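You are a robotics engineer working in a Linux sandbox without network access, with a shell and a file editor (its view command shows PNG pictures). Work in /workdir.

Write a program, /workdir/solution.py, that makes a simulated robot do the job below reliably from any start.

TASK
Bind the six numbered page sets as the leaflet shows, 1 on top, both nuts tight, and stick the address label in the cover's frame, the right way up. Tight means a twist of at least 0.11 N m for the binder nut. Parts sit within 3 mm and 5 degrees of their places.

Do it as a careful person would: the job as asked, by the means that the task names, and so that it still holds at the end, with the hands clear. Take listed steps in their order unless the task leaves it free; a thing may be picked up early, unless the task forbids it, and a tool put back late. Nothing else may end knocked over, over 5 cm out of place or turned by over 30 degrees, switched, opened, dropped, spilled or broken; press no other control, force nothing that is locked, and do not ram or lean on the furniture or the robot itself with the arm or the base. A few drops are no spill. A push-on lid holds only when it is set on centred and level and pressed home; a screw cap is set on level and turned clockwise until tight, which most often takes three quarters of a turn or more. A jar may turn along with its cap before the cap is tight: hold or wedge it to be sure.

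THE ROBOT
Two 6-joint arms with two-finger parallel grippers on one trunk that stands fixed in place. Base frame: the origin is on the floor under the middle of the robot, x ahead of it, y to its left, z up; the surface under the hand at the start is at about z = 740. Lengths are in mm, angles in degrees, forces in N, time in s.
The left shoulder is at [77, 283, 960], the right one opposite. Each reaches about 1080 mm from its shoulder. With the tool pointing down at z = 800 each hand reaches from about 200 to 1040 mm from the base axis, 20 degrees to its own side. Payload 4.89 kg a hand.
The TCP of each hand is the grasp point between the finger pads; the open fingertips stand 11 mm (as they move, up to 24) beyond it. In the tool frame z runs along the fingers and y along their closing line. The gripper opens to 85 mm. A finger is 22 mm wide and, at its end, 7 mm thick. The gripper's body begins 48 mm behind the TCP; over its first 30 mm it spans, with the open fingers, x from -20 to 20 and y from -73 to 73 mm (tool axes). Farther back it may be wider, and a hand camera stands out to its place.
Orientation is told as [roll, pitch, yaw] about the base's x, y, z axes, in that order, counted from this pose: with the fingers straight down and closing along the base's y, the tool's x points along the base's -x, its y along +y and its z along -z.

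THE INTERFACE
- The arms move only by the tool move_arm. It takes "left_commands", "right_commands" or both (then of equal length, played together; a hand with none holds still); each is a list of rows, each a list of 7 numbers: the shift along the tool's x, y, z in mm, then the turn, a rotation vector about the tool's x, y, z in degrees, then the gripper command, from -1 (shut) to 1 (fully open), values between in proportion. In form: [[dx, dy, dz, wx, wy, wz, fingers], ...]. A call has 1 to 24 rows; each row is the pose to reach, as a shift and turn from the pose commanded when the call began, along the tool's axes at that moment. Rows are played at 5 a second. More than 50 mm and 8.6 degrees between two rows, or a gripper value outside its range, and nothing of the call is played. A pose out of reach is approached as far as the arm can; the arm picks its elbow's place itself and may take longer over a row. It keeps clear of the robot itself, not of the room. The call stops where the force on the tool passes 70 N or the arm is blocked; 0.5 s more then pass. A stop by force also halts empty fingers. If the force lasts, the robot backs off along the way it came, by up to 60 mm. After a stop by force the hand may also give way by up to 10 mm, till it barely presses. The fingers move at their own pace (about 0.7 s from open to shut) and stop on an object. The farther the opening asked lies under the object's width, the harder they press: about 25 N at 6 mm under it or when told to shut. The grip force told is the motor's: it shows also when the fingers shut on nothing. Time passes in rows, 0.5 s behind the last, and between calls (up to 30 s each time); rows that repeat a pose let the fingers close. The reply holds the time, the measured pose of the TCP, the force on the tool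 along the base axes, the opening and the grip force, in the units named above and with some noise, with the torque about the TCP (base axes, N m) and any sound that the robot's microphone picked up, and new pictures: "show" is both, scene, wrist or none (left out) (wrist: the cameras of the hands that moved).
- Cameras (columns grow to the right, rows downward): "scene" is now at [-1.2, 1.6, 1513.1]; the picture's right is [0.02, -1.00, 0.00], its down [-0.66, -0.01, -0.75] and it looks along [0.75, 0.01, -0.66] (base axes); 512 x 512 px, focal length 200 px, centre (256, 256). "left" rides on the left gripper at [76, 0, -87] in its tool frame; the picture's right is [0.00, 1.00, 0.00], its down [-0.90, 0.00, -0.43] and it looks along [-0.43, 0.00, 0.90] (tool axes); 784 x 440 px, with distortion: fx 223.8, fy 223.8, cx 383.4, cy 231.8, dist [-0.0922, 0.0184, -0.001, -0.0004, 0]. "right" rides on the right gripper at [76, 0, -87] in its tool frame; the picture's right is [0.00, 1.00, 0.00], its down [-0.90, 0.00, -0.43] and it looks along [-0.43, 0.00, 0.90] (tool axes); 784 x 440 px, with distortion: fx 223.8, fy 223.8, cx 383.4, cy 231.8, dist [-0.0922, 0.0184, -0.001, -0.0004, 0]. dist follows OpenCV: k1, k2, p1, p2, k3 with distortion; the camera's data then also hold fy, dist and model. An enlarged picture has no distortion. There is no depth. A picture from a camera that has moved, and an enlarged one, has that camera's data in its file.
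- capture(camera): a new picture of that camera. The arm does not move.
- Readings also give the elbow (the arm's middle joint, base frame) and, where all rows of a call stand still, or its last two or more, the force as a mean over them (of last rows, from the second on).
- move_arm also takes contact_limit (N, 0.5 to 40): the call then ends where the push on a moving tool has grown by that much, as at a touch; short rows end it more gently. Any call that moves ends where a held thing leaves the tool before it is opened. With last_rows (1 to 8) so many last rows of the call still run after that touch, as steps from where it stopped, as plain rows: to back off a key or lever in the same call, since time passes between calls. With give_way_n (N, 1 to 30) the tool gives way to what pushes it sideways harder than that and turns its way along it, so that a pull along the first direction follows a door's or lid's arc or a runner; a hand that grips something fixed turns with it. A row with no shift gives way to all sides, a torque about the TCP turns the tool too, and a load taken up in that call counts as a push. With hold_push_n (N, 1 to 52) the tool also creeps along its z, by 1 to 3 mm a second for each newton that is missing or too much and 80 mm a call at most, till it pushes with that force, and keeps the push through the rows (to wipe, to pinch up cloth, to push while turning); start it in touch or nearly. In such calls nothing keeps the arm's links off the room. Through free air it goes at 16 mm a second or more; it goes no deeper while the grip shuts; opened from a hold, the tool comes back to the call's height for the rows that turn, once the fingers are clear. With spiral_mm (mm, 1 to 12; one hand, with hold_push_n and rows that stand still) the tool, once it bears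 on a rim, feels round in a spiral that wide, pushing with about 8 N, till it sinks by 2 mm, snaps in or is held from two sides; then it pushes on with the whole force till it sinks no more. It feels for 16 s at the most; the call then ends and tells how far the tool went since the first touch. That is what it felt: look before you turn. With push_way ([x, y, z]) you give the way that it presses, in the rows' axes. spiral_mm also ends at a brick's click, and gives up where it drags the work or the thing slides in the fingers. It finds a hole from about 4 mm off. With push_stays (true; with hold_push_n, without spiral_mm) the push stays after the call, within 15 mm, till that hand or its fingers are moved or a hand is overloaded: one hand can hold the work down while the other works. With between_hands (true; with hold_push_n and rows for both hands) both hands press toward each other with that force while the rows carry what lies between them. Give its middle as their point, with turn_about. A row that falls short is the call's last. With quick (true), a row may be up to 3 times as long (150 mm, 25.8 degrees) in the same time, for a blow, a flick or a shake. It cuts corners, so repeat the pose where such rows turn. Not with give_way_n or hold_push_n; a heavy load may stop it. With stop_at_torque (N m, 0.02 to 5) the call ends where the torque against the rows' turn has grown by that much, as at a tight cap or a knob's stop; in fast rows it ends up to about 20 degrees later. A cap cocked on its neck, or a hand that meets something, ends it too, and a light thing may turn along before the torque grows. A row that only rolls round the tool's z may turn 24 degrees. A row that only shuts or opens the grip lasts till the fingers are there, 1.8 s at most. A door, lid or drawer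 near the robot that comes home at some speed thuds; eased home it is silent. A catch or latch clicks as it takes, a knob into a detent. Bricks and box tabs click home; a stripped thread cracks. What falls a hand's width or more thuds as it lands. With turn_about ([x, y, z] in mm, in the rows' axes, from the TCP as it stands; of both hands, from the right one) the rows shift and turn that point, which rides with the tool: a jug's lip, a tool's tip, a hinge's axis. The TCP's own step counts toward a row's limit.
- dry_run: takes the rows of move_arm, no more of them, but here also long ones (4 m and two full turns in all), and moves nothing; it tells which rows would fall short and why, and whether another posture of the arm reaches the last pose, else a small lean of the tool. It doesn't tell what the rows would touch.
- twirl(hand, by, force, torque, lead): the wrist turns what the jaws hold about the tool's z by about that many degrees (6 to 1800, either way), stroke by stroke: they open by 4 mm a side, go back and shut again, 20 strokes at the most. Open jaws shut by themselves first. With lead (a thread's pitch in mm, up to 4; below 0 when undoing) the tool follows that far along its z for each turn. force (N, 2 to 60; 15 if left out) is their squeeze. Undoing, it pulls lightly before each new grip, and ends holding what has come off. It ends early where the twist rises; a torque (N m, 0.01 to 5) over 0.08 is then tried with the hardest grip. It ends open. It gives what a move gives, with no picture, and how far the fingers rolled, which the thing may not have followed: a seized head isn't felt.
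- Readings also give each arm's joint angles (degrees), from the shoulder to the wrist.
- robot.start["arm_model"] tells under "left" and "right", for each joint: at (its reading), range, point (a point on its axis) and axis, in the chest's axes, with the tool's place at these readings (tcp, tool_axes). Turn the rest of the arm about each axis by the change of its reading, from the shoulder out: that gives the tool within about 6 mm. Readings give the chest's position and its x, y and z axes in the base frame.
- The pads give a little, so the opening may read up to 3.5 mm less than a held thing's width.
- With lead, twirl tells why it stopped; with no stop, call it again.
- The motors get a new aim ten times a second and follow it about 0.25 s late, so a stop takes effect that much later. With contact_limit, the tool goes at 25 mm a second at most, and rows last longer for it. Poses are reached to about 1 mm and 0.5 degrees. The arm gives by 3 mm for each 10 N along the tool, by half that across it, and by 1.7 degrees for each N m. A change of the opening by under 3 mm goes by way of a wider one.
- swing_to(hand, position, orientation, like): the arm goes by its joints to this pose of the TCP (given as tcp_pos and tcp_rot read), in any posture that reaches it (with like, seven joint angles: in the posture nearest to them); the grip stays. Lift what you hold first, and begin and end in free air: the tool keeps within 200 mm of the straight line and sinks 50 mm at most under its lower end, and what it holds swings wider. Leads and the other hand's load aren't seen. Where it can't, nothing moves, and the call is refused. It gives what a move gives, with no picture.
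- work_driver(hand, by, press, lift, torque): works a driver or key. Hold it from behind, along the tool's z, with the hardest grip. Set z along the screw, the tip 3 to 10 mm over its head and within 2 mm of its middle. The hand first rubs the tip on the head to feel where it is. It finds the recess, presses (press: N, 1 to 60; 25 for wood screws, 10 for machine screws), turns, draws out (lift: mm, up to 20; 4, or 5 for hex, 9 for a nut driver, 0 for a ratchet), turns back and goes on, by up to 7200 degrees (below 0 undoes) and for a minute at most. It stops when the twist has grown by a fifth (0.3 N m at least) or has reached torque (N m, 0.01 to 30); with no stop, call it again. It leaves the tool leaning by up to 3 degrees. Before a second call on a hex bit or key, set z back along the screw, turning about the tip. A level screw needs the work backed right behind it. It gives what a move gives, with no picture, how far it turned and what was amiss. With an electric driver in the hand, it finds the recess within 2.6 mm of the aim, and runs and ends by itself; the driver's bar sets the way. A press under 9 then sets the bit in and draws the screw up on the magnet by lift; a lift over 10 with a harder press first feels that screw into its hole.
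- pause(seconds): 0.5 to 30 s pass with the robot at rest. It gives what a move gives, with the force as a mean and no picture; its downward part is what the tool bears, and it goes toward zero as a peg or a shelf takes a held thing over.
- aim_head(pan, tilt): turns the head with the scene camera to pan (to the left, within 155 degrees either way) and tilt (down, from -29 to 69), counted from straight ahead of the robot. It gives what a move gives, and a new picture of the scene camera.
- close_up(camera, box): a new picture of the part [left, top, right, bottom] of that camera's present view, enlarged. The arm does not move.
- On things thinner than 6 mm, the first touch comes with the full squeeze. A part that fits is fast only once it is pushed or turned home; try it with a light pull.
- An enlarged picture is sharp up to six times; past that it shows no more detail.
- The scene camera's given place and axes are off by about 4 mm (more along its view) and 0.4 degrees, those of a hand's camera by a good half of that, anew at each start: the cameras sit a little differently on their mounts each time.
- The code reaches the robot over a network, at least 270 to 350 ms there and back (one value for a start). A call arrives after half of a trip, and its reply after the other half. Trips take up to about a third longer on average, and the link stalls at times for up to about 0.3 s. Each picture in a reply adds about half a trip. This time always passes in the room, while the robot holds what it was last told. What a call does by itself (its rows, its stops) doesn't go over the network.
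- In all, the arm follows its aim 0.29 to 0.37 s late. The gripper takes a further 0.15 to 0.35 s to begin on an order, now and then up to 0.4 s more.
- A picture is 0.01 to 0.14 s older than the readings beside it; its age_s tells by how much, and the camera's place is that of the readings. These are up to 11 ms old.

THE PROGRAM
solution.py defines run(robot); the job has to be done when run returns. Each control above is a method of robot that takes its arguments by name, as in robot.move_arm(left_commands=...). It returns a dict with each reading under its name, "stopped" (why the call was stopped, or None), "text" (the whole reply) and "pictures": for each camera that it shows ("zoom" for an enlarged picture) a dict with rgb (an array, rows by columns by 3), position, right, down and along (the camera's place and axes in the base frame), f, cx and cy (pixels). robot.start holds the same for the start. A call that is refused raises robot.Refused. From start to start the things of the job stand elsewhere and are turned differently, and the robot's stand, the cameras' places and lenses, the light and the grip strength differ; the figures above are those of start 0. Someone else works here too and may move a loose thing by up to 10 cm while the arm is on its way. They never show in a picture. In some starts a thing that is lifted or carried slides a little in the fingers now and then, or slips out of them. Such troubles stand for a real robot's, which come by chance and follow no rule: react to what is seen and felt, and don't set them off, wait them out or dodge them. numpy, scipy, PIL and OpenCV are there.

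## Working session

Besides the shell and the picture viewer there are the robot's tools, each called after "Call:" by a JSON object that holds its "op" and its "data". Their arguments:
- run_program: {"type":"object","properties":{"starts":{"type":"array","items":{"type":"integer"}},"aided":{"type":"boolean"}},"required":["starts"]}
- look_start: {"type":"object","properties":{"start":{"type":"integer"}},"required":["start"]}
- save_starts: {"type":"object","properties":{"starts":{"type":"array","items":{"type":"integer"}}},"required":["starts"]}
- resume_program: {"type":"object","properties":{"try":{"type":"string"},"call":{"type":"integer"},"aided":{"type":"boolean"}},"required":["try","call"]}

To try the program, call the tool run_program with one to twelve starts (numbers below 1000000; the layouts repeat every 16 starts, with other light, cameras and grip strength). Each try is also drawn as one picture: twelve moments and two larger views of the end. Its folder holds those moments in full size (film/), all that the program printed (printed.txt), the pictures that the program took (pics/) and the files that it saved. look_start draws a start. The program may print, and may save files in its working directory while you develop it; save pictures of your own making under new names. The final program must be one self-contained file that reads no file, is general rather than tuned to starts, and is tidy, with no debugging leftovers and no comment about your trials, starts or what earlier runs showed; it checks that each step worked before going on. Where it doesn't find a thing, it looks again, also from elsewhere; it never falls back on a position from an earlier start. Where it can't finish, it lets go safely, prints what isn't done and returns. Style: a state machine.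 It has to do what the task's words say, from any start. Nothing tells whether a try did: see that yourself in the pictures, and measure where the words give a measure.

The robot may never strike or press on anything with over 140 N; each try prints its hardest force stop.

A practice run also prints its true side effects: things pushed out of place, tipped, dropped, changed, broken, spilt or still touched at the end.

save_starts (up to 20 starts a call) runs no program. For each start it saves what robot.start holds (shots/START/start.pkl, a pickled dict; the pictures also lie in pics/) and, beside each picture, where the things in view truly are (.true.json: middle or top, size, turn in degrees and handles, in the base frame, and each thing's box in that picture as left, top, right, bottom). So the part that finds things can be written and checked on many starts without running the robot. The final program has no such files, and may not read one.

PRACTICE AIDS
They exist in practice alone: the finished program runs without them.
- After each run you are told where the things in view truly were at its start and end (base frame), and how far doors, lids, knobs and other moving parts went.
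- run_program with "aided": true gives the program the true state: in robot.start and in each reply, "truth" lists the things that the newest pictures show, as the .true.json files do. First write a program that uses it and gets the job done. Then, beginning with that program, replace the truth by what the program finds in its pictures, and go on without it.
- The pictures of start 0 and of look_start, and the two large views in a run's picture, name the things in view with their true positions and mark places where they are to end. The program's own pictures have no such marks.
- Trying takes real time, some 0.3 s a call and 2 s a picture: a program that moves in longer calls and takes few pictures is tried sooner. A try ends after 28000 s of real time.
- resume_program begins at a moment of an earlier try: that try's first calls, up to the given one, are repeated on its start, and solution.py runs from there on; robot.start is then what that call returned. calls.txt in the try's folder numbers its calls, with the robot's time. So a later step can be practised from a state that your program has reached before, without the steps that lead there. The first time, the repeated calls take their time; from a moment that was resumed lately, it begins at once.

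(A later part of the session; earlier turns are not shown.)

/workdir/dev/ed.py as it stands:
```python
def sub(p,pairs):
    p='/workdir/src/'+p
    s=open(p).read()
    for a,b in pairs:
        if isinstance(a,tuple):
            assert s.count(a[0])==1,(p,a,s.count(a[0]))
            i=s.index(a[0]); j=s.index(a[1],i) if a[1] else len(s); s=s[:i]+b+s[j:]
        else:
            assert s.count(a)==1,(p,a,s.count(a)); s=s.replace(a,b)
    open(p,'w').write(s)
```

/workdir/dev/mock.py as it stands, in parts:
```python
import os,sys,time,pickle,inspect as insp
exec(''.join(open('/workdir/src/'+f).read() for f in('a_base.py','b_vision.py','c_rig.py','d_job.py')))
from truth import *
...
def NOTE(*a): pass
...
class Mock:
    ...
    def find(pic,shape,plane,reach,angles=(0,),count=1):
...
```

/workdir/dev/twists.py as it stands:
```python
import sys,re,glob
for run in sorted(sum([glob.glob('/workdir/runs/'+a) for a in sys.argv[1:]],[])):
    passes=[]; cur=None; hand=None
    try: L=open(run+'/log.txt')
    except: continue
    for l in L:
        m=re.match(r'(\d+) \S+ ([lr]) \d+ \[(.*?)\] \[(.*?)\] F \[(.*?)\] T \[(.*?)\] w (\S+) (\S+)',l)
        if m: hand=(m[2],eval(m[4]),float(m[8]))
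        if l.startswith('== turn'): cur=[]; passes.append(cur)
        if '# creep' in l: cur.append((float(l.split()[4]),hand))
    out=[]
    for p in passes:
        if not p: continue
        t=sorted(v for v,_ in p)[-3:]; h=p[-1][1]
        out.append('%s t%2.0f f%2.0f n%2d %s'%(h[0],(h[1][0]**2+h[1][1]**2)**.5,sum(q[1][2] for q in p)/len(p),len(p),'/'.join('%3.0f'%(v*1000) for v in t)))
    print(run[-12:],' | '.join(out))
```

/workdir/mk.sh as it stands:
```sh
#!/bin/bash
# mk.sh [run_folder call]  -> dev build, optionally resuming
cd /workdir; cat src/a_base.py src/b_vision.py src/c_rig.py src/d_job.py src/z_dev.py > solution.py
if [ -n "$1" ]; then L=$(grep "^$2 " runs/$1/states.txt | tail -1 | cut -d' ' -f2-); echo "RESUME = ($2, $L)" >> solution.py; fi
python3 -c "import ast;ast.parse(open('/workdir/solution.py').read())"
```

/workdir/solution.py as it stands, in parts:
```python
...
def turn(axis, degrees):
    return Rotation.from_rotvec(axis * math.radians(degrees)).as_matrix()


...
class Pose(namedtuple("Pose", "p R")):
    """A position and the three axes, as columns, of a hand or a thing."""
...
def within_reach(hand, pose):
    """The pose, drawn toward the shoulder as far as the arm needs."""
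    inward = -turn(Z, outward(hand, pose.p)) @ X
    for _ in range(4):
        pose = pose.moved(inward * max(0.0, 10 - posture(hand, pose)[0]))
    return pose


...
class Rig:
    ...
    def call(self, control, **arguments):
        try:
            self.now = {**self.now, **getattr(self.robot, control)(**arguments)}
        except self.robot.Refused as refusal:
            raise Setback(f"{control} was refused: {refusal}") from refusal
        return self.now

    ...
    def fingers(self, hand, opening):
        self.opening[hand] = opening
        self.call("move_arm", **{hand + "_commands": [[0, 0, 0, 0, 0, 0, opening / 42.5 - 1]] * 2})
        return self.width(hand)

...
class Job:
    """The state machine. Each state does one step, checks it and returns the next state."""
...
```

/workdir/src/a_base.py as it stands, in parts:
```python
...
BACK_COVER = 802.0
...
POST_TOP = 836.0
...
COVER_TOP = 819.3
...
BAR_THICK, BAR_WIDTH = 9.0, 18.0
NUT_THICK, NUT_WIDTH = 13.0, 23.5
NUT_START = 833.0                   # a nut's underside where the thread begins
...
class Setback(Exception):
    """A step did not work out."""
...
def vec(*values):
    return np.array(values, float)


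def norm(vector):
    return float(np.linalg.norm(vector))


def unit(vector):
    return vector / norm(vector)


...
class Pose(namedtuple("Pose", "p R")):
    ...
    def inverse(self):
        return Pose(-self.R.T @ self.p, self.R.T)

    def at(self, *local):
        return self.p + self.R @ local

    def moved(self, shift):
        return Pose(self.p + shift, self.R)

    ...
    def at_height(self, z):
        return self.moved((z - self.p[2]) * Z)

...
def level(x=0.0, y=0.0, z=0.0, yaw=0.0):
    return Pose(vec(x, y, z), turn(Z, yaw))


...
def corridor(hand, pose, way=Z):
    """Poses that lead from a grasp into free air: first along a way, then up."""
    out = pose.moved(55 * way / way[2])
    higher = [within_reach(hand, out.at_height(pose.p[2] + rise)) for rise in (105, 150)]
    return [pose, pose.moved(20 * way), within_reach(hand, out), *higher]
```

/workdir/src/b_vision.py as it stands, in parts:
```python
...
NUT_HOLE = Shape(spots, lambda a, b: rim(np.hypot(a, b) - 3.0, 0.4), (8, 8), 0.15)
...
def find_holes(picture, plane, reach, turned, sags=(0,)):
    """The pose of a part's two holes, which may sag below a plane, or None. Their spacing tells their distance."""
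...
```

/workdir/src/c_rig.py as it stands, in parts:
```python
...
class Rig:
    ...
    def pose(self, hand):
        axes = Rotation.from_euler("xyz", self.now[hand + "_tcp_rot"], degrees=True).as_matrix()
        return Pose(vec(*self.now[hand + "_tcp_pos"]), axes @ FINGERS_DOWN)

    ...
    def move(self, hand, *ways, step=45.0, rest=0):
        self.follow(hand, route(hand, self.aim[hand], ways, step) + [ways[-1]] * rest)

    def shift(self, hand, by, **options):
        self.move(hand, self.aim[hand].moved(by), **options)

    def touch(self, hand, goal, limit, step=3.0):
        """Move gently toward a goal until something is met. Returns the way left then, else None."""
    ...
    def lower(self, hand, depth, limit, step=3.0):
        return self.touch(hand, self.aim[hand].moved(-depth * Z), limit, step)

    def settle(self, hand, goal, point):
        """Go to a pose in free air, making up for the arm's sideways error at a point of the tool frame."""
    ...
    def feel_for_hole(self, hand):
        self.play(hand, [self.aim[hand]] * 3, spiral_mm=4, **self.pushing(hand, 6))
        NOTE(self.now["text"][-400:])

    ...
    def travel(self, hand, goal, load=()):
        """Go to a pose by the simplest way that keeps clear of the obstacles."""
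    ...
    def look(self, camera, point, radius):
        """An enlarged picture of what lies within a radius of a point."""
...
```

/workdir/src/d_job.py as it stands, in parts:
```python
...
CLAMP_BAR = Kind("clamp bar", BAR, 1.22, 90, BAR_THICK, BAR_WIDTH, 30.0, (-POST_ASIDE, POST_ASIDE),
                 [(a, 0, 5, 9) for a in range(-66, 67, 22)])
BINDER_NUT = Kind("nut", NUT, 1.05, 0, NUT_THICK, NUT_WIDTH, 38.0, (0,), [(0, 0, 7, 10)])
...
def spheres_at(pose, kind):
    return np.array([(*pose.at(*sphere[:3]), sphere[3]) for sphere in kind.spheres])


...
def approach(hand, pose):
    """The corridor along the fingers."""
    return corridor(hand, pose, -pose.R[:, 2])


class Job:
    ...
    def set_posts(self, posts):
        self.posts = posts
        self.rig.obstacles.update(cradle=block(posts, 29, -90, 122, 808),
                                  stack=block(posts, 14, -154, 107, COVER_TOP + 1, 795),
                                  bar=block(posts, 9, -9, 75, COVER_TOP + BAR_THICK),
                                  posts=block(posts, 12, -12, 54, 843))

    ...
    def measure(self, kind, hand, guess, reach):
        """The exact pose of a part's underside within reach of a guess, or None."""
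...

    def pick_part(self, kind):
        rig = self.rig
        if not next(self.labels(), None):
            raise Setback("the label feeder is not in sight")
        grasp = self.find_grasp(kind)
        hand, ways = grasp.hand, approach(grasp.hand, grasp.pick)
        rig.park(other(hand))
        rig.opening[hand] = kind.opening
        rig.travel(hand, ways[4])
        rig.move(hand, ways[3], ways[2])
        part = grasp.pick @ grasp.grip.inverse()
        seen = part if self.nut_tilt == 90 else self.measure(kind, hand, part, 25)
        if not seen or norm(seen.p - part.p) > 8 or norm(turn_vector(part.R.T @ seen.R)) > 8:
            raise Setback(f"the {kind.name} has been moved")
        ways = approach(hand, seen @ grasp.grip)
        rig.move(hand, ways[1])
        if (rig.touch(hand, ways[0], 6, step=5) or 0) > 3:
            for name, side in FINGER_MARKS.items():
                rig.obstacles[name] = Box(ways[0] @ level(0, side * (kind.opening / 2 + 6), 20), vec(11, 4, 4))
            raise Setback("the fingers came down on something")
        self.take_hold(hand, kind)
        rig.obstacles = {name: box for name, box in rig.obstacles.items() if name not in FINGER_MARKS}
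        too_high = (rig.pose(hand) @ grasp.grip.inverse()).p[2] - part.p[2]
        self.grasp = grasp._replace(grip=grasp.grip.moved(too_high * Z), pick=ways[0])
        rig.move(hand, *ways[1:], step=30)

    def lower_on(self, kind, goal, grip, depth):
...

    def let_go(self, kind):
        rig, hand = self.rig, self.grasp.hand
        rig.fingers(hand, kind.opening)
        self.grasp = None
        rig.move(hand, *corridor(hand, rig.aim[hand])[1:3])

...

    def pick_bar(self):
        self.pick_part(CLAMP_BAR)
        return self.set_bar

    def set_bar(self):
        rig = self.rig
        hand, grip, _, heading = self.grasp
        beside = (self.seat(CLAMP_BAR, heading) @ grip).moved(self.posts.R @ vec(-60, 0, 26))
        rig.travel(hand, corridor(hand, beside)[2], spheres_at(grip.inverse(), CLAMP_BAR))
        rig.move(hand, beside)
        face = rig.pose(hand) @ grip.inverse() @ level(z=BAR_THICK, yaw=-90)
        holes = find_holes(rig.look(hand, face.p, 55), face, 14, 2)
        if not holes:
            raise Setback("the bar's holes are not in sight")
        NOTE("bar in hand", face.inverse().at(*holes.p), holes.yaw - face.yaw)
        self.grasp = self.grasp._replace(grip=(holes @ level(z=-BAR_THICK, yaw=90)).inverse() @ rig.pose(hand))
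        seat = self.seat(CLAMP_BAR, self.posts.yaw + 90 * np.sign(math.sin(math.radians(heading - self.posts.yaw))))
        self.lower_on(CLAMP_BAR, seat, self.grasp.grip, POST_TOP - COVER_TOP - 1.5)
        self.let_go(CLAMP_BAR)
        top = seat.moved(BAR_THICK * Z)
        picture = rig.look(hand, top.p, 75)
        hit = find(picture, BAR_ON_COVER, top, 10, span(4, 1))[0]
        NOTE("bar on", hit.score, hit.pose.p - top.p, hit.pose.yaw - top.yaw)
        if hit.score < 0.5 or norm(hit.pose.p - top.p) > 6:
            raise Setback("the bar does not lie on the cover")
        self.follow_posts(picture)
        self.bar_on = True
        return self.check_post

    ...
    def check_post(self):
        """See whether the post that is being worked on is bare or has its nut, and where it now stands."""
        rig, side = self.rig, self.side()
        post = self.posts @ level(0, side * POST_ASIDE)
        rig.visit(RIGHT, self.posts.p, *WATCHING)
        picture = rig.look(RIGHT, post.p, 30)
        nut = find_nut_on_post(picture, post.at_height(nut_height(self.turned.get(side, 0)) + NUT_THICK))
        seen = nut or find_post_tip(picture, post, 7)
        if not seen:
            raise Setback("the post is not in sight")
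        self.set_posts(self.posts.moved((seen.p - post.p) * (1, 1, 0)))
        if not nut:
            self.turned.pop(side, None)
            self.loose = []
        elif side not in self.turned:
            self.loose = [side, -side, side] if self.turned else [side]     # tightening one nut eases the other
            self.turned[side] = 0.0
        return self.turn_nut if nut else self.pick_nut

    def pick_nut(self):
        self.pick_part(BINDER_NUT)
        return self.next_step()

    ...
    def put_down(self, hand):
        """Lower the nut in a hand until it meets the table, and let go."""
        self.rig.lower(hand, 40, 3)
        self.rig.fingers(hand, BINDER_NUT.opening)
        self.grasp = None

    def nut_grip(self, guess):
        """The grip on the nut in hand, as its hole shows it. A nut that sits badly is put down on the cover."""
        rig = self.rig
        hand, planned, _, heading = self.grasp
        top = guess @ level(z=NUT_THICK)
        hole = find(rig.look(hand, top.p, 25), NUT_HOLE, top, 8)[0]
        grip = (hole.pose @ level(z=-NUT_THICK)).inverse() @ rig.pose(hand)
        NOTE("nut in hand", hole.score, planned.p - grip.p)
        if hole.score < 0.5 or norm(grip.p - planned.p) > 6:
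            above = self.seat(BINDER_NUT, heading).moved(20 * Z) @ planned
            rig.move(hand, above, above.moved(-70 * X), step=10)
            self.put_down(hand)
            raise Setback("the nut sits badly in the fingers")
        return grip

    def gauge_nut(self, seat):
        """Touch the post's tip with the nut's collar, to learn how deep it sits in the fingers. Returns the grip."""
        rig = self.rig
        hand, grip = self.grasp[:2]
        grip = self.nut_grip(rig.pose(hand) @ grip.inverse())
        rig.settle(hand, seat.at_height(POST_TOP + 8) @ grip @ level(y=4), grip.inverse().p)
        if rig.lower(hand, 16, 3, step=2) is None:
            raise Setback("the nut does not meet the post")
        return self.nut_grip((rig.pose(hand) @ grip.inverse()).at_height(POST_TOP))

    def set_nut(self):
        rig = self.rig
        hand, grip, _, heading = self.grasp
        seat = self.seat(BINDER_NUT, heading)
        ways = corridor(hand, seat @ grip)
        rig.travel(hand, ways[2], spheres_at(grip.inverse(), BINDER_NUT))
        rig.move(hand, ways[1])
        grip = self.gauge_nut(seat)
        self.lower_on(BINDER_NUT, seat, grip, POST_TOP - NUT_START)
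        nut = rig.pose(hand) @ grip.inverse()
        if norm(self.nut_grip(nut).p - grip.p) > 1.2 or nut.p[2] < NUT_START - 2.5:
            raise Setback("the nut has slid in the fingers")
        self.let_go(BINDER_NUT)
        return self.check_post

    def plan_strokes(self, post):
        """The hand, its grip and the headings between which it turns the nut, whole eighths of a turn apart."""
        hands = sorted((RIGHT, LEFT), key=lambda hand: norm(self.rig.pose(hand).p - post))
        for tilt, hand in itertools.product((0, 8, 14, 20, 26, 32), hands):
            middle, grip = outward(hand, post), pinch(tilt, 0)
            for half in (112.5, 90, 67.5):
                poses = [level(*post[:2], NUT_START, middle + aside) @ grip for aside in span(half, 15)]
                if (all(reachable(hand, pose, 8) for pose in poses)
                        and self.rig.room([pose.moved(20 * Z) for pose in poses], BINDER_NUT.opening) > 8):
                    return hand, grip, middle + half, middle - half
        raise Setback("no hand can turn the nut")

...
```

```bash
cd /workdir/dev; python3 - <<'E'
from ed import sub
sub('d_job.py',[
('    def pick_part(self, kind):\n','    def pinch_part(self, kind):\n'),
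('''        seen = part if self.nut_tilt == 90 else self.measure(kind, hand, part, 25)
''','''        plain_to_see = self.nut_tilt != 90 and part.p[2] < BACK_COVER
        seen = self.measure(kind, hand, part, 25) if plain_to_see else part
'''),
(('''        rig.move(hand, *ways[1:], step=30)
''','    def let_go('),'''
    def lift(self):
        hand, _, pick, _ = self.grasp
        self.rig.move(hand, *approach(hand, pick)[1:], step=30)

    def lower_on(self, kind, goal, grip, least, most=math.inf):
        """Lower the part in hand over the post tips, so that it sinks by an amount between least and most."""
        rig, hand = self.rig, self.grasp.hand

        def sunk():
            NOTE("sunk", POST_TOP - (rig.pose(hand) @ grip.inverse()).p[2], (rig.pose(hand) @ grip.inverse()).p - goal.p)
            return POST_TOP - (rig.pose(hand) @ grip.inverse()).p[2]

        hover = goal.at_height(POST_TOP + 4) @ grip
        rig.move(hand, hover.moved(5 * Z))
        rig.settle(hand, hover, grip.inverse().p)
        rig.lower(hand, least + 9.2, 4, step=2)
        if sunk() < 1.8:
            rig.feel_for_hole(hand)
        if not least < sunk() < most:
            lowest = rig.aim[hand]
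            comes_off = rig.touch(hand, lowest.moved((sunk() + 8) * Z), 2.5, step=2) is None
            if comes_off:
                raise Setback(f"the {kind.name} does not go over the post")
            rig.move(hand, lowest, step=2)

'''),
(('    def pick_bar(self):','        self.let_go(CLAMP_BAR)'),'''    def bar_grip(self):
        """The grip on the bar in hand, as its holes show it; or None."""
        rig = self.rig
        hand, grip = self.grasp[:2]
        face = rig.pose(hand) @ grip.inverse() @ level(z=BAR_THICK, yaw=-90)
        holes = find_holes(rig.look(hand, face.p, 55), face, 14, 2)
        NOTE("bar in hand", holes and face.inverse().at(*holes.p), holes and holes.yaw - face.yaw)
        return holes and (holes @ level(z=-BAR_THICK, yaw=90)).inverse() @ rig.pose(hand)

    def pick_bar(self):
        self.pinch_part(CLAMP_BAR)
        grip = self.bar_grip()
        if not grip or norm(grip.p - self.grasp.grip.p) > 7:
            self.grasp = None
            raise Setback("the bar is not held by its middle")
        self.lift()
        return self.set_bar

    def set_bar(self):
        rig = self.rig
        hand, grip, _, heading = self.grasp
        beside = (self.seat(CLAMP_BAR, heading) @ grip).moved(self.posts.R @ vec(-60, 0, 26))
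        rig.travel(hand, corridor(hand, beside)[2], spheres_at(grip.inverse(), CLAMP_BAR))
        rig.move(hand, beside)
        grip = self.bar_grip()
        if not grip:
            raise Setback("the bar's holes are not in sight")
        seat = self.seat(CLAMP_BAR, self.posts.yaw + 90 * np.sign(math.sin(math.radians(heading - self.posts.yaw))))
        self.lower_on(CLAMP_BAR, seat, grip, POST_TOP - COVER_TOP - 2.7)
'''),
('''        if not seen:
            raise Setback("the post is not in sight")
        self.set_posts(self.posts.moved((seen.p - post.p) * (1, 1, 0)))
''','''        if seen:
            self.set_posts(self.posts.moved((seen.p - post.p) * (1, 1, 0)))
'''),
('''        self.pick_part(BINDER_NUT)
''','''        self.pinch_part(BINDER_NUT)
        self.lift()
'''),
(('    def nut_grip(self, guess):','    def plan_strokes('),'''    def gauge_nut(self, seat):
        """Touch the cover with the nut and look at its hole, to learn the grip. If it sits badly, leave it there."""
        rig = self.rig
        hand, grip = self.grasp[:2]
        ways = corridor(hand, seat.at_height(COVER_TOP).moved(-55 * X) @ grip)
        rig.travel(hand, ways[3], spheres_at(grip.inverse(), BINDER_NUT))
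        rig.move(hand, ways[2], ways[1], ways[0].moved(10 * Z))
        rig.lower(hand, 18, 3, step=2)
        deeper = ways[0].p[2] - rig.pose(hand).p[2]
        rig.shift(hand, 2 * Z)
        picture = rig.look(hand, (rig.pose(hand) @ grip.inverse()).at(0, 0, NUT_THICK), 25)
        top = rig.pose(hand) @ grip.inverse() @ level(z=NUT_THICK + deeper)
        hole = find(picture, NUT_HOLE, top, 8)[0]
        NOTE("nut in hand", deeper, hole.score, top.inverse().at(*hole.pose.p))
        if deeper > 1.1 or hole.score < 0.4 or norm(hole.pose.p - top.p) > 6:
            self.put_down(hand)
            raise Setback("the nut sits badly in the fingers")
        grip = (hole.pose @ level(z=-NUT_THICK)).inverse() @ rig.pose(hand)
        rig.move(hand, ways[0].moved(34 * Z), (seat @ grip).moved(20 * Z))
        return grip

    def set_nut(self):
        seat, depth = self.seat(BINDER_NUT, self.grasp.heading), POST_TOP - NUT_START
        self.lower_on(BINDER_NUT, seat, self.gauge_nut(seat), depth - 1.2, depth + 3)
        self.let_go(BINDER_NUT)
        return self.check_post

'''),
])
E
grep -h -B3 -A3 "# gauge -1\.\|# gauge -[2-9]\|# gauge [1-9]" ../runs/0[345]*/log.txt | grep "gauge\|T binder" | cut -c1-100 | head -30; grep -h "# gauge" ../runs/0[345]*/log.txt | awk '{print $3}' | sort -n | awk '{a[NR]=$1} END{for(i=1;i<=12;i++) printf "%s ",a[i]; print "...",NR}'; sed -n 1,200p mock.py | grep -n -i "post_top\|gauge\|contact" 
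```

```text
      T binder nut (876.0, -60.0, 837.0) -135.0 0 [830.0, 843.0]
      T binder nut (876.0, -61.0, 826.0) -135.0 0 [819.0, 832.0]
   # gauge -1.603
      T binder nut (877.0, -61.0, 861.0) -136.0 0 [855.0, 868.0]
-1.603 -0.901 -0.8 -0.6 -0.5 -0.5 -0.405 -0.403 -0.401 -0.401 -0.4 -0.4 ... 98
43:        if 'contact_limit' in o and 'settle' not in [f.function for f in insp.stack(0)] and (st in('set_nut','set_bar','lay_label') and p0.p[2]-p.p[2]>9 or st.startswith('pick') and o['contact_limit']==3): s.r['stopped']='touch'
44:        if s.r['stopped'] and 'gauge_nut' in [f.function for f in insp.stack(0)]: s.r[h+'_tcp_pos'][2]+=8
48:        s.r[h+'_contact_force']=[0,0,0]; s.r[h+'_ft_torque']=[0,0,0]
```

```bash
cd /workdir; cat > dev/exp_cover.py <<'E'

import os
RNG = np.random.default_rng(int.from_bytes(os.urandom(4), 'big'))
ATTEMPTS = 9
COUNT = Counter()
_measure = Job.measure
def measure(self, kind, hand, guess, reach):
    r = _measure(self, kind, hand, guess, reach)
    if kind is CLAMP_BAR and reach == 25 and not COUNT['bar']:
        COUNT['bar'] = 1
    return r
Job.measure = measure
_hold = Job.take_hold
def take_hold(self, hand, kind):
    if kind is CLAMP_BAR and COUNT['bar'] == 1:
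        COUNT['bar'] = 2
        self.rig.shift(hand, -unit(self.rig.aim[hand].R[:, 0] * (1, 1, 0)) * RNG.uniform(9, 16))
    return _hold(self, hand, kind)
Job.take_hold = take_hold
_set = Job.set_nut
def set_nut(self):
    rig = self.rig; hand, grip, _, heading = self.grasp
    COUNT['set'] += 1
    if COUNT['set'] in (1, 2, 6):
        at = self.posts.at_height(COVER_TOP + RNG.uniform(20, 45)).at(-RNG.uniform(12, 40), RNG.uniform(-65, 20) if COUNT['set'] < 6 else RNG.uniform(0, 30), 0)
        pose = within_reach(hand, level(*at, heading) @ Pose(0 * X, turn(Y, -RNG.choice([0, 0, 25]))) @ grip)
        pose = pose.at_height(max(pose.p[2], 872))
        rig.travel(hand, corridor(hand, pose)[2], spheres_at(grip.inverse(), BINDER_NUT)); rig.move(hand, pose)
        rig.fingers(hand, 38); self.grasp = None; rig.call('pause', seconds=1.5); NOTE('DROPPED', at)
        raise Setback('dropped')
    if COUNT['set'] == 3:
        self.grasp = self.grasp._replace(grip=grip.moved(2 * Z))
    return _set(self)
Job.set_nut = set_nut
_lower_on = Job.lower_on
def lower_on(self, kind, goal, grip, least, most=math.inf):
    if kind is BINDER_NUT and COUNT['set'] in (4, 5):
        rig = self.rig; hand = self.grasp.hand
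        if COUNT['set'] == 5:
            def lower(*a, **k):
                del rig.lower
                rig.lower(*a, **k)
                nut = rig.aim[hand] @ grip.inverse()
                rig.move(hand, nut @ level(yaw=-8) @ grip, nut @ level(yaw=-16) @ grip)
            rig.lower = lower
        return _lower_on(self, kind, goal, grip, least, 0)
    return _lower_on(self, kind, goal, grip, least, most)
Job.lower_on = lower_on
E
./mk.sh; cat dev/exp_cover.py >> solution.py; cd dev; timeout 500 python3 mock.py 0 5 2>&1 | tail -8
```

```text
The binder is bound and labelled.
0 [-35. -61.   0.] t 904 calls 331 looks 86 cpu 6 {('thread_sheet', 'wrist1'): 15, ('pick_sheet', 'rack'): 5, ('set_bar', 'bar'): -8, ('set_nut', 'cradle'): 6, ('set_nut', 'bar'): 3, ('turn_nut', 'bar'): 2, ('peel_label', 'feeder'): 5, ('lay_label', 'HANDS'): 15}
The binder is bound and labelled.
5 [0. 0. 0.] t 886 calls 325 looks 81 cpu 4 {('thread_sheet', 'wrist1'): 15, ('pick_sheet', 'rack'): 5, ('set_bar', 'bar'): -8, ('set_nut', 'cradle'): 6, ('set_nut', 'bar'): 3, ('turn_nut', 'bar'): 2, ('peel_label', 'feeder'): 5, ('lay_label', 'HANDS'): 15}
```

Call:
{"op": "run_program", "data": {"starts": [250,251,252,253,255,256,257,258,259,261], "aided": true}}

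```text
start 250: the program ran to its end; ended at 2146 s after 1051 calls; force stops 0; side effects: none; picture: runs/058_start250/film.png
truly, at the start (base frame, mm): red page set middle [755.0, 90.0, 839.0], turned -90.0 degrees; orange page set middle [857.0, 90.0, 851.0], turned -90.0 degrees; yellow page set middle [687.0, 90.0, 831.0], turned -90.0 degrees; green page set middle [823.0, 90.0, 847.0], turned -90.0 degrees; blue page set middle [721.0, 90.0, 835.0], turned -90.0 degrees; purple page set middle [789.0, 90.0, 843.0], turned -90.0 degrees; front cover middle [891.0, 90.0, 846.0], turned -90.0 degrees; address label middle [743.0, -595.0, 815.0], turned -75.0 degrees; clamp bar middle [931.0, -78.0, 744.0], turned 104.0 degrees; binder nut middle [843.0, -450.0, 746.0], turned -95.0 degrees; binder nut middle [765.0, -377.0, 746.0], turned 75.0 degrees; post binder middle [810.0, -200.0, 818.0], turned -90.0 degrees; label feeder middle [790.0, -582.0, 777.0], turned -75.0 degrees
truly, at the end (base frame, mm): red page set middle [801.0, -202.0, 816.0], turned -90.0 degrees; orange page set middle [801.0, -201.0, 814.0], turned -90.0 degrees; yellow page set middle [802.0, -200.0, 811.0], turned -90.0 degrees; green page set middle [802.0, -200.0, 809.0], turned -90.0 degrees; blue page set middle [802.0, -201.0, 807.0], turned -90.0 degrees; purple page set middle [802.0, -200.0, 804.0], turned -90.0 degrees; front cover middle [809.0, -201.0, 818.0], turned -90.0 degrees; address label middle [743.0, -595.0, 815.0], turned -75.0 degrees; clamp bar middle [873.0, -201.0, 824.0], turned -90.0 degrees; binder nut middle [851.0, -223.0, 826.0], turned -74.0 degrees; binder nut middle [855.0, -192.0, 828.0], turned 99.0 degrees
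pick_sheet: stopped in row 8 (left hand): the held thing left the tool; the commanded pose is now the measured one
The part has slipped out of the fingers.
pick_bar: the bar is not held by its middle
set_nut: dropped
pick_nut: the nut is still out of reach
pick_nut: the nut is still out of reach
set_nut: dropped
pick_nut: the fingers came down on something
pick_nut: the nut is not to be found
pick_nut: the nut is not to be found
pick_nut: the nut is not to be found
pick_nut: the nut is not to be found
Not done: nut, nut, label

start 251: the program crashed; ended at 2300 s after 1149 calls; force stops 0; side effects: none; picture: runs/058_start251/film.png
truly, at the start (base frame, mm): red page set middle [805.0, 240.0, 839.0], turned -90.0 degrees; orange page set middle [907.0, 240.0, 851.0], turned -90.0 degrees; yellow page set middle [737.0, 240.0, 831.0], turned -90.0 degrees; green page set middle [873.0, 240.0, 847.0], turned -90.0 degrees; blue page set middle [771.0, 240.0, 835.0], turned -90.0 degrees; purple page set middle [839.0, 240.0, 843.0], turned -90.0 degrees; front cover middle [941.0, 240.0, 846.0], turned -90.0 degrees; address label middle [751.0, -423.0, 815.0], turned -68.0 degrees; clamp bar middle [940.0, -258.0, 744.0], turned -20.0 degrees; binder nut middle [722.0, -149.0, 746.0], turned -34.0 degrees; binder nut middle [788.0, -271.0, 746.0], turned 89.0 degrees; post binder middle [860.0, -50.0, 818.0], turned -90.0 degrees
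truly, at the end (base frame, mm): red page set middle [847.0, -49.0, 816.0], turned -91.0 degrees; orange page set middle [847.0, -49.0, 814.0], turned -91.0 degrees; yellow page set middle [847.0, -49.0, 811.0], turned -91.0 degrees; green page set middle [846.0, -48.0, 809.0], turned -91.0 degrees; blue page set middle [847.0, -49.0, 807.0], turned -91.0 degrees; purple page set middle [847.0, -50.0, 804.0], turned -91.0 degrees; front cover middle [855.0, -49.0, 818.0], turned -91.0 degrees; address label middle [751.0, -423.0, 815.0], turned -68.0 degrees; clamp bar middle [917.0, -50.0, 824.0], turned 89.0 degrees; binder nut middle [917.0, -90.0, 835.0], turned 157.0 degrees; binder nut middle [899.0, -51.0, 827.0], turned 106.0 degrees; label feeder middle [797.0, -404.0, 777.0], turned -68.0 degrees
pick_sheet: stopped in row 7 (left hand): the held thing left the tool; the commanded pose is now the measured one
The part has slipped out of the fingers.
pick_bar: the bar is not held by its middle
set_nut: dropped
set_nut: dropped
pick_nut: the nut is not between the fingers
set_nut: the nut sits badly in the fingers
pick_nut: the nut is still out of reach
pick_nut: the nut is still out of reach
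pick_nut: the nut is still out of reach
pick_nut: the nut is still out of reach
pick_nut: the nut is still out of reach
pick_nut: the nut is still out of reach
pick_nut: the nut is not between the fingers
too long

start 252: the program ran to its end; ended at 1660 s after 802 calls; force stops 0; side effects: none; picture: runs/058_start252/film.png
truly, at the start (base frame, mm): red page set middle [755.0, 340.0, 839.0], turned -90.0 degrees; orange page set middle [857.0, 340.0, 851.0], turned -90.0 degrees; yellow page set middle [687.0, 340.0, 831.0], turned -90.0 degrees; green page set middle [823.0, 340.0, 847.0], turned -90.0 degrees; blue page set middle [721.0, 340.0, 835.0], turned -90.0 degrees; purple page set middle [789.0, 340.0, 843.0], turned -90.0 degrees; front cover middle [891.0, 340.0, 846.0], turned -90.0 degrees; address label middle [876.0, -253.0, 815.0], turned -89.0 degrees; clamp bar middle [752.0, -115.0, 744.0], turned 1.0 degrees; binder nut middle [832.0, -223.0, 746.0], turned 29.0 degrees; binder nut middle [715.0, -287.0, 746.0], turned 124.0 degrees; post binder middle [810.0, 50.0, 818.0], turned -90.0 degrees
truly, at the end (base frame, mm): red page set middle [802.0, 48.0, 816.0], turned -90.0 degrees; orange page set middle [803.0, 48.0, 814.0], turned -90.0 degrees; yellow page set middle [803.0, 48.0, 811.0], turned -90.0 degrees; green page set middle [802.0, 49.0, 809.0], turned -90.0 degrees; blue page set middle [803.0, 48.0, 807.0], turned -90.0 degrees; purple page set middle [803.0, 48.0, 804.0], turned -90.0 degrees; front cover middle [811.0, 48.0, 818.0], turned -90.0 degrees; address label middle [796.0, 48.0, 819.0], turned -90.0 degrees; clamp bar middle [873.0, 48.0, 824.0], turned 90.0 degrees; binder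 nut middle [874.0, 88.0, 834.0], turned -55.0 degrees; binder nut middle [874.0, 8.0, 834.0], turned 65.0 degrees
pick_bar: the bar is not held by its middle
set_nut: dropped
set_nut: dropped
set_nut: the nut sits badly in the fingers
The binder is bound and labelled.

start 253: the program ran to its end; ended at 1528 s after 776 calls; force stops 0; side effects: none; picture: runs/058_start253/film.png
truly, at the start (base frame, mm): red page set middle [755.0, 290.0, 839.0], turned -90.0 degrees; orange page set middle [857.0, 290.0, 851.0], turned -90.0 degrees; yellow page set middle [687.0, 290.0, 831.0], turned -90.0 degrees; green page set middle [823.0, 290.0, 847.0], turned -90.0 degrees; blue page set middle [721.0, 290.0, 835.0], turned -90.0 degrees; purple page set middle [789.0, 290.0, 843.0], turned -90.0 degrees; front cover middle [891.0, 290.0, 846.0], turned -90.0 degrees; address label middle [786.0, -387.0, 815.0], turned -98.0 degrees; clamp bar middle [656.0, -106.0, 744.0], turned -123.0 degrees; binder nut middle [846.0, -174.0, 746.0], turned -74.0 degrees; binder nut middle [850.0, -261.0, 746.0], turned -40.0 degrees; post binder middle [810.0, 0.0, 818.0], turned -90.0 degrees
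truly, at the end (base frame, mm): red page set middle [801.0, 0.0, 816.0], turned -91.0 degrees; orange page set middle [801.0, 0.0, 814.0], turned -91.0 degrees; yellow page set middle [801.0, 0.0, 811.0], turned -91.0 degrees; green page set middle [802.0, 1.0, 809.0], turned -91.0 degrees; blue page set middle [801.0, 1.0, 807.0], turned -91.0 degrees; purple page set middle [801.0, 1.0, 804.0], turned -91.0 degrees; front cover middle [810.0, 0.0, 818.0], turned -91.0 degrees; address label middle [795.0, 0.0, 819.0], turned -90.0 degrees; clamp bar middle [872.0, -1.0, 824.0], turned -91.0 degrees; binder nut middle [873.0, 39.0, 834.0], turned -168.0 degrees; binder nut middle [871.0, -41.0, 834.0], turned -171.0 degrees
pick_bar: the bar is not held by its middle
set_nut: dropped
set_nut: dropped
set_nut: the nut sits badly in the fingers
The binder is bound and labelled.

start 255: the program crashed; ended at 2303 s after 1109 calls; force stops 0; side effects: none; picture: runs/058_start255/film.png
truly, at the start (base frame, mm): red page set middle [755.0, 190.0, 839.0], turned -90.0 degrees; orange page set middle [857.0, 190.0, 851.0], turned -90.0 degrees; yellow page set middle [687.0, 190.0, 831.0], turned -90.0 degrees; green page set middle [823.0, 190.0, 847.0], turned -90.0 degrees; blue page set middle [721.0, 190.0, 835.0], turned -90.0 degrees; purple page set middle [789.0, 190.0, 843.0], turned -90.0 degrees; front cover middle [891.0, 190.0, 846.0], turned -90.0 degrees; address label middle [846.0, -418.0, 815.0], turned -75.0 degrees; clamp bar middle [707.0, -574.0, 744.0], turned -107.0 degrees; binder nut middle [771.0, -440.0, 746.0], turned -177.0 degrees; binder nut middle [771.0, -379.0, 746.0], turned 120.0 degrees; post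 binder middle [810.0, -100.0, 818.0], turned -90.0 degrees
truly, at the end (base frame, mm): red page set middle [801.0, -100.0, 816.0], turned -90.0 degrees; orange page set middle [802.0, -100.0, 814.0], turned -90.0 degrees; yellow page set middle [802.0, -100.0, 811.0], turned -90.0 degrees; green page set middle [802.0, -102.0, 809.0], turned -90.0 degrees; blue page set middle [802.0, -102.0, 807.0], turned -90.0 degrees; purple page set middle [802.0, -101.0, 804.0], turned -90.0 degrees; front cover middle [811.0, -100.0, 818.0], turned -90.0 degrees; address label middle [846.0, -418.0, 815.0], turned -75.0 degrees; clamp bar middle [872.0, -101.0, 824.0], turned -90.0 degrees; binder nut middle [872.0, -142.0, 835.0], turned -9.0 degrees; binder nut middle [849.0, -96.0, 830.0], turned -163.0 degrees; label feeder middle [894.0, -405.0, 777.0], turned -75.0 degrees; post binder middle [811.0, -101.0, 818.0], turned -90.0 degrees
pick_bar: the bar is not held by its middle
set_nut: dropped
set_nut: dropped
set_nut: the nut sits badly in the fingers
pick_nut: the nut is not to be found
pick_nut: the nut is not to be found
pick_nut: the nut is not to be found
pick_nut: the nut is not to be found
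too long

start 256: the program ran to its end; ended at 1596 s after 799 calls; force stops 0; side effects: none; picture: runs/058_start256/film.png
truly, at the start (base frame, mm): red page set middle [755.0, 290.0, 839.0], turned -90.0 degrees; orange page set middle [857.0, 290.0, 851.0], turned -90.0 degrees; yellow page set middle [687.0, 290.0, 831.0], turned -90.0 degrees; green page set middle [823.0, 290.0, 847.0], turned -90.0 degrees; blue page set middle [721.0, 290.0, 835.0], turned -90.0 degrees; purple page set middle [789.0, 290.0, 843.0], turned -90.0 degrees; front cover middle [891.0, 290.0, 846.0], turned -90.0 degrees; address label middle [882.0, -410.0, 815.0], turned -88.0 degrees; clamp bar middle [695.0, -38.0, 744.0], turned -96.0 degrees; binder nut middle [956.0, -254.0, 746.0], turned -116.0 degrees; binder nut middle [714.0, -234.0, 746.0], turned 123.0 degrees; post binder middle [810.0, 0.0, 818.0], turned -90.0 degrees
truly, at the end (base frame, mm): red page set middle [801.0, 0.0, 816.0], turned -91.0 degrees; orange page set middle [801.0, 1.0, 814.0], turned -91.0 degrees; yellow page set middle [801.0, 0.0, 811.0], turned -91.0 degrees; green page set middle [800.0, 0.0, 809.0], turned -91.0 degrees; blue page set middle [801.0, 0.0, 807.0], turned -91.0 degrees; purple page set middle [801.0, 1.0, 804.0], turned -91.0 degrees; front cover middle [810.0, 0.0, 818.0], turned -91.0 degrees; address label middle [795.0, 0.0, 819.0], turned -91.0 degrees; clamp bar middle [873.0, -1.0, 824.0], turned -91.0 degrees; binder nut middle [873.0, 40.0, 834.0], turned 155.0 degrees; binder nut middle [872.0, -40.0, 834.0], turned -22.0 degrees
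pick_bar: the bar is not held by its middle
pick_bar: the clamp bar is not between the fingers
set_nut: dropped
set_nut: dropped
set_nut: the nut sits badly in the fingers
The binder is bound and labelled.

start 257: the program crashed; ended at 2301 s after 1031 calls; force stops 0; side effects: none; picture: runs/058_start257/film.png
truly, at the start (base frame, mm): red page set middle [805.0, 390.0, 839.0], turned -90.0 degrees; orange page set middle [907.0, 390.0, 851.0], turned -90.0 degrees; yellow page set middle [737.0, 390.0, 831.0], turned -90.0 degrees; green page set middle [873.0, 390.0, 847.0], turned -90.0 degrees; blue page set middle [771.0, 390.0, 835.0], turned -90.0 degrees; purple page set middle [839.0, 390.0, 843.0], turned -90.0 degrees; front cover middle [941.0, 390.0, 846.0], turned -90.0 degrees; address label middle [835.0, -320.0, 815.0], turned -69.0 degrees; clamp bar middle [1001.0, 57.0, 744.0], turned 109.0 degrees; binder nut middle [751.0, -171.0, 746.0], turned -49.0 degrees; binder nut middle [740.0, -16.0, 746.0], turned -126.0 degrees; post binder middle [860.0, 100.0, 818.0], turned -90.0 degrees
truly, at the end (base frame, mm): red page set middle [850.0, 101.0, 816.0], turned -90.0 degrees; yellow page set middle [850.0, 101.0, 811.0], turned -90.0 degrees; green page set middle [850.0, 100.0, 809.0], turned -90.0 degrees; blue page set middle [850.0, 100.0, 807.0], turned -90.0 degrees; purple page set middle [849.0, 101.0, 804.0], turned -90.0 degrees; front cover middle [857.0, 101.0, 818.0], turned -90.0 degrees; address label middle [835.0, -320.0, 815.0], turned -69.0 degrees; clamp bar middle [921.0, 102.0, 824.0], turned 90.0 degrees; binder nut middle [920.0, 61.0, 839.0], turned -80.0 degrees; binder nut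 middle [904.0, 75.0, 828.0], turned -110.0 degrees; label feeder middle [881.0, -302.0, 777.0], turned -69.0 degrees; leaflet middle [1165.0, 25.0, 873.0], turned -88.0 degrees
pick_bar: the bar is not held by its middle
set_nut: dropped
set_nut: dropped
pick_nut: the nut is still out of reach
set_nut: the nut sits badly in the fingers
pick_nut: the nut is not to be found
pick_nut: the nut is not to be found
pick_nut: the nut is not to be found
too long

start 258: the program ran to its end; ended at 1629 s after 776 calls; force stops 0; side effects: none; picture: runs/058_start258/film.png
truly, at the start (base frame, mm): red page set middle [755.0, 340.0, 839.0], turned -90.0 degrees; orange page set middle [857.0, 340.0, 851.0], turned -90.0 degrees; yellow page set middle [687.0, 340.0, 831.0], turned -90.0 degrees; green page set middle [823.0, 340.0, 847.0], turned -90.0 degrees; blue page set middle [721.0, 340.0, 835.0], turned -90.0 degrees; purple page set middle [789.0, 340.0, 843.0], turned -90.0 degrees; front cover middle [891.0, 340.0, 846.0], turned -90.0 degrees; address label middle [855.0, -332.0, 815.0], turned -94.0 degrees; clamp bar middle [688.0, 8.0, 744.0], turned -98.0 degrees; binder nut middle [933.0, -111.0, 746.0], turned -97.0 degrees; binder nut middle [792.0, -148.0, 746.0], turned 69.0 degrees; post binder middle [810.0, 50.0, 818.0], turned -90.0 degrees
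truly, at the end (base frame, mm): red page set middle [802.0, 51.0, 816.0], turned -91.0 degrees; orange page set middle [801.0, 51.0, 814.0], turned -91.0 degrees; yellow page set middle [801.0, 51.0, 811.0], turned -91.0 degrees; green page set middle [801.0, 49.0, 809.0], turned -91.0 degrees; blue page set middle [801.0, 50.0, 807.0], turned -91.0 degrees; purple page set middle [801.0, 51.0, 804.0], turned -91.0 degrees; front cover middle [810.0, 51.0, 818.0], turned -91.0 degrees; address label middle [793.0, 52.0, 819.0], turned -93.0 degrees; clamp bar middle [872.0, 49.0, 824.0], turned -91.0 degrees; binder nut middle [873.0, 89.0, 834.0], turned 141.0 degrees; binder nut middle [871.0, 9.0, 834.0], turned 0.0 degrees
pick_bar: the bar is not held by its middle
set_nut: dropped
set_nut: dropped
pick_nut: stopped in row 7 (right hand): the held thing left the tool; the commanded pose is now the measured one
The part has slipped out of the fingers.
set_nut: the nut sits badly in the fingers
The binder is bound and labelled.

start 259: the program ran to its end; ended at 1596 s after 817 calls; force stops 0; side effects: none; picture: runs/058_start259/film.png
truly, at the start (base frame, mm): red page set middle [755.0, 290.0, 839.0], turned -90.0 degrees; orange page set middle [857.0, 290.0, 851.0], turned -90.0 degrees; yellow page set middle [687.0, 290.0, 831.0], turned -90.0 degrees; green page set middle [823.0, 290.0, 847.0], turned -90.0 degrees; blue page set middle [721.0, 290.0, 835.0], turned -90.0 degrees; purple page set middle [789.0, 290.0, 843.0], turned -90.0 degrees; front cover middle [891.0, 290.0, 846.0], turned -90.0 degrees; address label middle [869.0, -389.0, 815.0], turned -84.0 degrees; clamp bar middle [921.0, -261.0, 744.0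], turned -22.0 degrees; binder nut middle [721.0, -178.0, 746.0], turned 172.0 degrees; binder nut middle [789.0, -243.0, 746.0], turned 129.0 degrees; post binder middle [810.0, 0.0, 818.0], turned -90.0 degrees
truly, at the end (base frame, mm): red page set middle [802.0, 0.0, 816.0], turned -90.0 degrees; orange page set middle [802.0, 0.0, 814.0], turned -90.0 degrees; yellow page set middle [802.0, 1.0, 811.0], turned -90.0 degrees; green page set middle [803.0, 0.0, 809.0], turned -90.0 degrees; blue page set middle [803.0, 0.0, 807.0], turned -90.0 degrees; purple page set middle [803.0, 0.0, 804.0], turned -90.0 degrees; front cover middle [811.0, 0.0, 818.0], turned -90.0 degrees; address label middle [795.0, 0.0, 819.0], turned -90.0 degrees; clamp bar middle [873.0, -1.0, 824.0], turned 90.0 degrees; binder nut middle [873.0, 40.0, 834.0], turned 104.0 degrees; binder nut middle [873.0, -40.0, 834.0], turned 33.0 degrees
pick_sheet: stopped in row 8 (left hand): the held thing left the tool; the commanded pose is now the measured one
The part has slipped out of the fingers.
pick_sheet: stopped in row 8 (left hand): the held thing left the tool; the commanded pose is now the measured one
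The part has slipped out of the fingers.
pick_sheet: stopped in row 8 (left hand): the held thing left the tool; the commanded pose is now the measured one
The part has slipped out of the fingers.
pick_sheet: stopped in row 7 (left hand): the held thing left the tool; the commanded pose is now the measured one
The part has slipped out of the fingers.
pick_sheet: stopped in row 8 (left hand): the held thing left the tool; the commanded pose is now the measured one
The part has slipped out of the fingers.
pick_bar: the bar is not held by its middle
set_nut: dropped
set_nut: dropped
set_nut: the nut sits badly in the fingers
The binder is bound and labelled.

start 261: the program ran to its end; ended at 1654 s after 852 calls; force stops 0; side effects: none; picture: runs/058_start261/film.png
truly, at the start (base frame, mm): red page set middle [755.0, 290.0, 839.0], turned -90.0 degrees; orange page set middle [857.0, 290.0, 851.0], turned -90.0 degrees; yellow page set middle [687.0, 290.0, 831.0], turned -90.0 degrees; green page set middle [823.0, 290.0, 847.0], turned -90.0 degrees; blue page set middle [721.0, 290.0, 835.0], turned -90.0 degrees; purple page set middle [789.0, 290.0, 843.0], turned -90.0 degrees; front cover middle [891.0, 290.0, 846.0], turned -90.0 degrees; address label middle [889.0, -350.0, 815.0], turned -112.0 degrees; clamp bar middle [840.0, -222.0, 744.0], turned -5.0 degrees; binder nut middle [714.0, -103.0, 746.0], turned -109.0 degrees; binder nut middle [653.0, -236.0, 746.0], turned 125.0 degrees; post binder middle [810.0, 0.0, 818.0], turned -90.0 degrees
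truly, at the end (base frame, mm): red page set middle [801.0, 1.0, 816.0], turned -91.0 degrees; orange page set middle [802.0, 1.0, 814.0], turned -91.0 degrees; yellow page set middle [802.0, 0.0, 811.0], turned -91.0 degrees; green page set middle [802.0, 0.0, 809.0], turned -91.0 degrees; blue page set middle [802.0, 0.0, 807.0], turned -91.0 degrees; purple page set middle [802.0, -1.0, 804.0], turned -91.0 degrees; front cover middle [811.0, -1.0, 818.0], turned -91.0 degrees; address label middle [795.0, 0.0, 819.0], turned -90.0 degrees; clamp bar middle [871.0, -1.0, 824.0], turned 89.0 degrees; binder nut middle [873.0, 39.0, 834.0], turned -146.0 degrees; binder nut middle [871.0, -41.0, 834.0], turned -51.0 degrees
pick_bar: the bar is not held by its middle
pick_nut: the nut is not between the fingers
set_nut: dropped
set_nut: dropped
set_nut: the nut sits badly in the fingers
set_nut: stopped in row 1 (right hand): the held thing left the tool; the commanded pose is now the measured one
The part has slipped out of the fingers.
set_nut: dropped
The binder is bound and labelled.
```

```bash
cd /workdir; cp dev/final_052.py solution.py; grep -E "^(== pick_sheet|== check_sheet|!!)" runs/058_start259/log.txt | cut -c1-30 | head -24 | xargs -d'\n'; echo; grep -B14 -A4 "SETBACK set_nut stopped" runs/058_start261/log.txt | grep -v "T [a-z]* page\|T front\|T address\|T leaf\|T label\|T clamp\|pause\|close_up" | cut -c1-170; echo; for s in 252 253 256; do grep -E "# sunk|# nut in hand|# bar in|!!" runs/058_start$s/log.txt | uniq | cut -c1-80 | xargs -d'\n'; done; python3 dev/twists.py '058*'
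```

```text
== pick_sheet after call 33 == check_sheet after call 48 == pick_sheet after call 50 == check_sheet after call 64 == pick_sheet after call 66 == check_sheet after call 80 == pick_sheet after call 82 == check_sheet after call 97 == pick_sheet after call 99 == check_sheet after call 116 == pick_sheet after call 118 !! SETBACK pick_sheet stopped  == pick_sheet after call 128 !! SETBACK pick_sheet stopped  == pick_sheet after call 138 !! SETBACK pick_sheet stopped  == pick_sheet after call 148 !! SETBACK pick_sheet stopped  == pick_sheet after call 158 == check_sheet after call 173 == pick_sheet after call 175 !! SETBACK pick_sheet stopped  == pick_sheet after call 185 == check_sheet after call 201

553 1047.9 r 4 [710.0, -178.9, 819.2] [0.1, 56.0, -109.3] F [0.1, 1.2, -0.4] T [0.0, 0.0, 0.01] w 37.7 0.1 
   # nut 1.656 [741.25 -89.51 751.  ]
   # nut scores 0.497 0.859 1.365
   # found 0 [741.25 -89.69 753.  ] 0.0
556 1051.2 r 2 [732.4, -116.8, 776.0] [0.0, 55.9, -109.3] F [0.2, 0.0, -0.2] T [0.01, 0.0, -0.03] w 37.7 0.0 
557 1052.8 r 4 [737.0, -103.1, 764.1] [0.1, 55.9, -108.8] F [1.0, 1.4, -0.1] T [0.0, -0.02, 0.01] w 37.7 0.1 
558 1054.8 r 2 [736.9, -103.2, 764.1] [0.1, 55.9, -108.8] F [-0.3, -0.2, -0.3] T [-0.01, 0.01, -0.01] w 23.6 26.9 
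      T binder nut (741.0, -90.0, 747.0) -103.0 1 [740.0, 753.0]
559 1057.4 r 8 [709.3, -180.2, 914.4] [0.0, 55.9, -108.9] F [-0.1, 0.8, 1.0] T [0.0, -0.01, 0.03] w 0.0 21.5 
      T binder nut (714.0, -168.0, 746.0) -76.0 0 [740.0, 753.0]
== set_nut after call 559
560 1058.4 r 24 [709.6, -180.2, 914.2] [-0.2, 55.8, -108.9] F [-0.4, 0.8, -0.2] T [0.04, 0.0, -0.04] w 0.0 22.4 stopped in row 1 (right hand): the held thing left the too
!! SETBACK set_nut stopped in row 1 (right hand): the held thing left the tool; the commanded pose is now the measured one
== recover after call 560
562 1062.8 r 8 [697.3, -216.0, 1009.0] [0.0, 55.8, -108.9] F [-0.1, 0.3, 0.3] T [0.02, 0.04, -0.01] w 0.0 22.2 
== check_post after call 562

   # bar in hand [-0.04 12.1  -0.44] 0.022 !! SETBACK pick_bar the bar is not held by its middle    # bar in hand [-0.07  0.74 -0.36] -0.224    # bar in hand [-0.17  0.81 -0.17] -0.17    # sunk 16.969 [ 0.07  0.61 -0.27]    # nut in hand 2.006 0.896 [-1.32 -0.87  0.  ] !! SETBACK set_nut the nut sits badly in the fingers    # nut in hand 0.297 0.885 [-1.16 -0.67  0.  ]    # sunk -0.5 [-0.04  0.33  3.5 ]    # sunk 2.901 [-0.72 -2.31  0.1 ]    # nut in hand 0.107 0.902 [-1.59 -0.04  0.  ]    # sunk -0.597 [ 0.   -0.45  3.6 ]    # sunk 3.004 [-0.64 -0.22 -0.  ]
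   # bar in hand [ 0.24  8.97 -0.75] 0.24 !! SETBACK pick_bar the bar is not held by its middle    # bar in hand [ 0.31  0.5  -0.83] 0.263    # bar in hand [ 0.31  0.61 -0.7 ] 0.22    # sunk 17.296 [-0.15  0.17 -0.6 ]    # nut in hand 2.353 0.788 [0.94 0.11 0.  ] !! SETBACK set_nut the nut sits badly in the fingers    # nut in hand 0.6 0.755 [-1.16 -0.11  0.  ]    # sunk 3.102 [-0.29 -0.27 -0.1 ]    # nut in hand 0.3 0.9 [-0.83 -0.24  0.  ]    # sunk 3.202 [-0.36  0.32 -0.2 ]
   # bar in hand [ 0.08  8.65 -0.46] -0.128 !! SETBACK pick_bar the bar is not held by its middle !! SETBACK pick_bar the clamp bar is not between the fingers    # bar in hand [ 0.16  0.3  -0.67] 0.055    # bar in hand [ 0.1   0.48 -1.11] -0.131    # sunk 17.607 [ 0.36 -0.85 -0.91]    # nut in hand 1.647 0.762 [-0.53 -0.18  0.  ] !! SETBACK set_nut the nut sits badly in the fingers    # nut in hand 0.1 0.774 [-0.55 -0.12  0.  ]    # sunk 1.7 [-0.92 -0.01  1.3 ]    # sunk 3.701 [ 0.24 -1.83 -0.7 ]    # nut in hand 0.4 0.908 [-0.37 -0.13  0.  ]    # sunk 1.798 [-0.98 -0.34  1.2 ]    # sunk 3.593 [-3.77  0.29 -0.59]
058_start250 
058_start251 r t 8 f34 n18 139/141/170
058_start252 r t 8 f32 n19 122/131/171 | l t 0 f32 n17 124/159/172 | r t 8 f32 n 2 117/170 | l t 0 f32 n 7 110/113/219
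058_start253 r t 0 f25 n19 142/142/150 | l t 0 f25 n20 128/140/150 | r t 0 f25 n 6 150/150/154 | l t 0 f25 n 4 138/153/160
058_start255 r t 0 f28 n14 128/129/175
058_start256 r t 0 f43 n19 140/160/208 | l t 0 f43 n 8 122/145/169 | r t 0 f43 n 1 178 | l t 0 f43 n 2 153/173
058_start257 l t20 f41 n 1 170
058_start258 l t 8 f37 n14 130/147/162 | l t 0 f37 n 6  70/107/176 | l t 0 f37 n 4 118/143/194 | l t 0 f37 n 4 125/147/169
058_start259 r t 0 f27 n15 146/147/171 | l t 0 f27 n20 146/150/153 | r t 0 f27 n 8  90/147/186 | l t 0 f26 n 2 157/174
058_start261 r t 0 f27 n21 140/150/158 | l t 0 f27 n10 117/139/172 | r t 0 f27 n 5  55/117/167 | l t 0 f27 n 7  85/138/172
```

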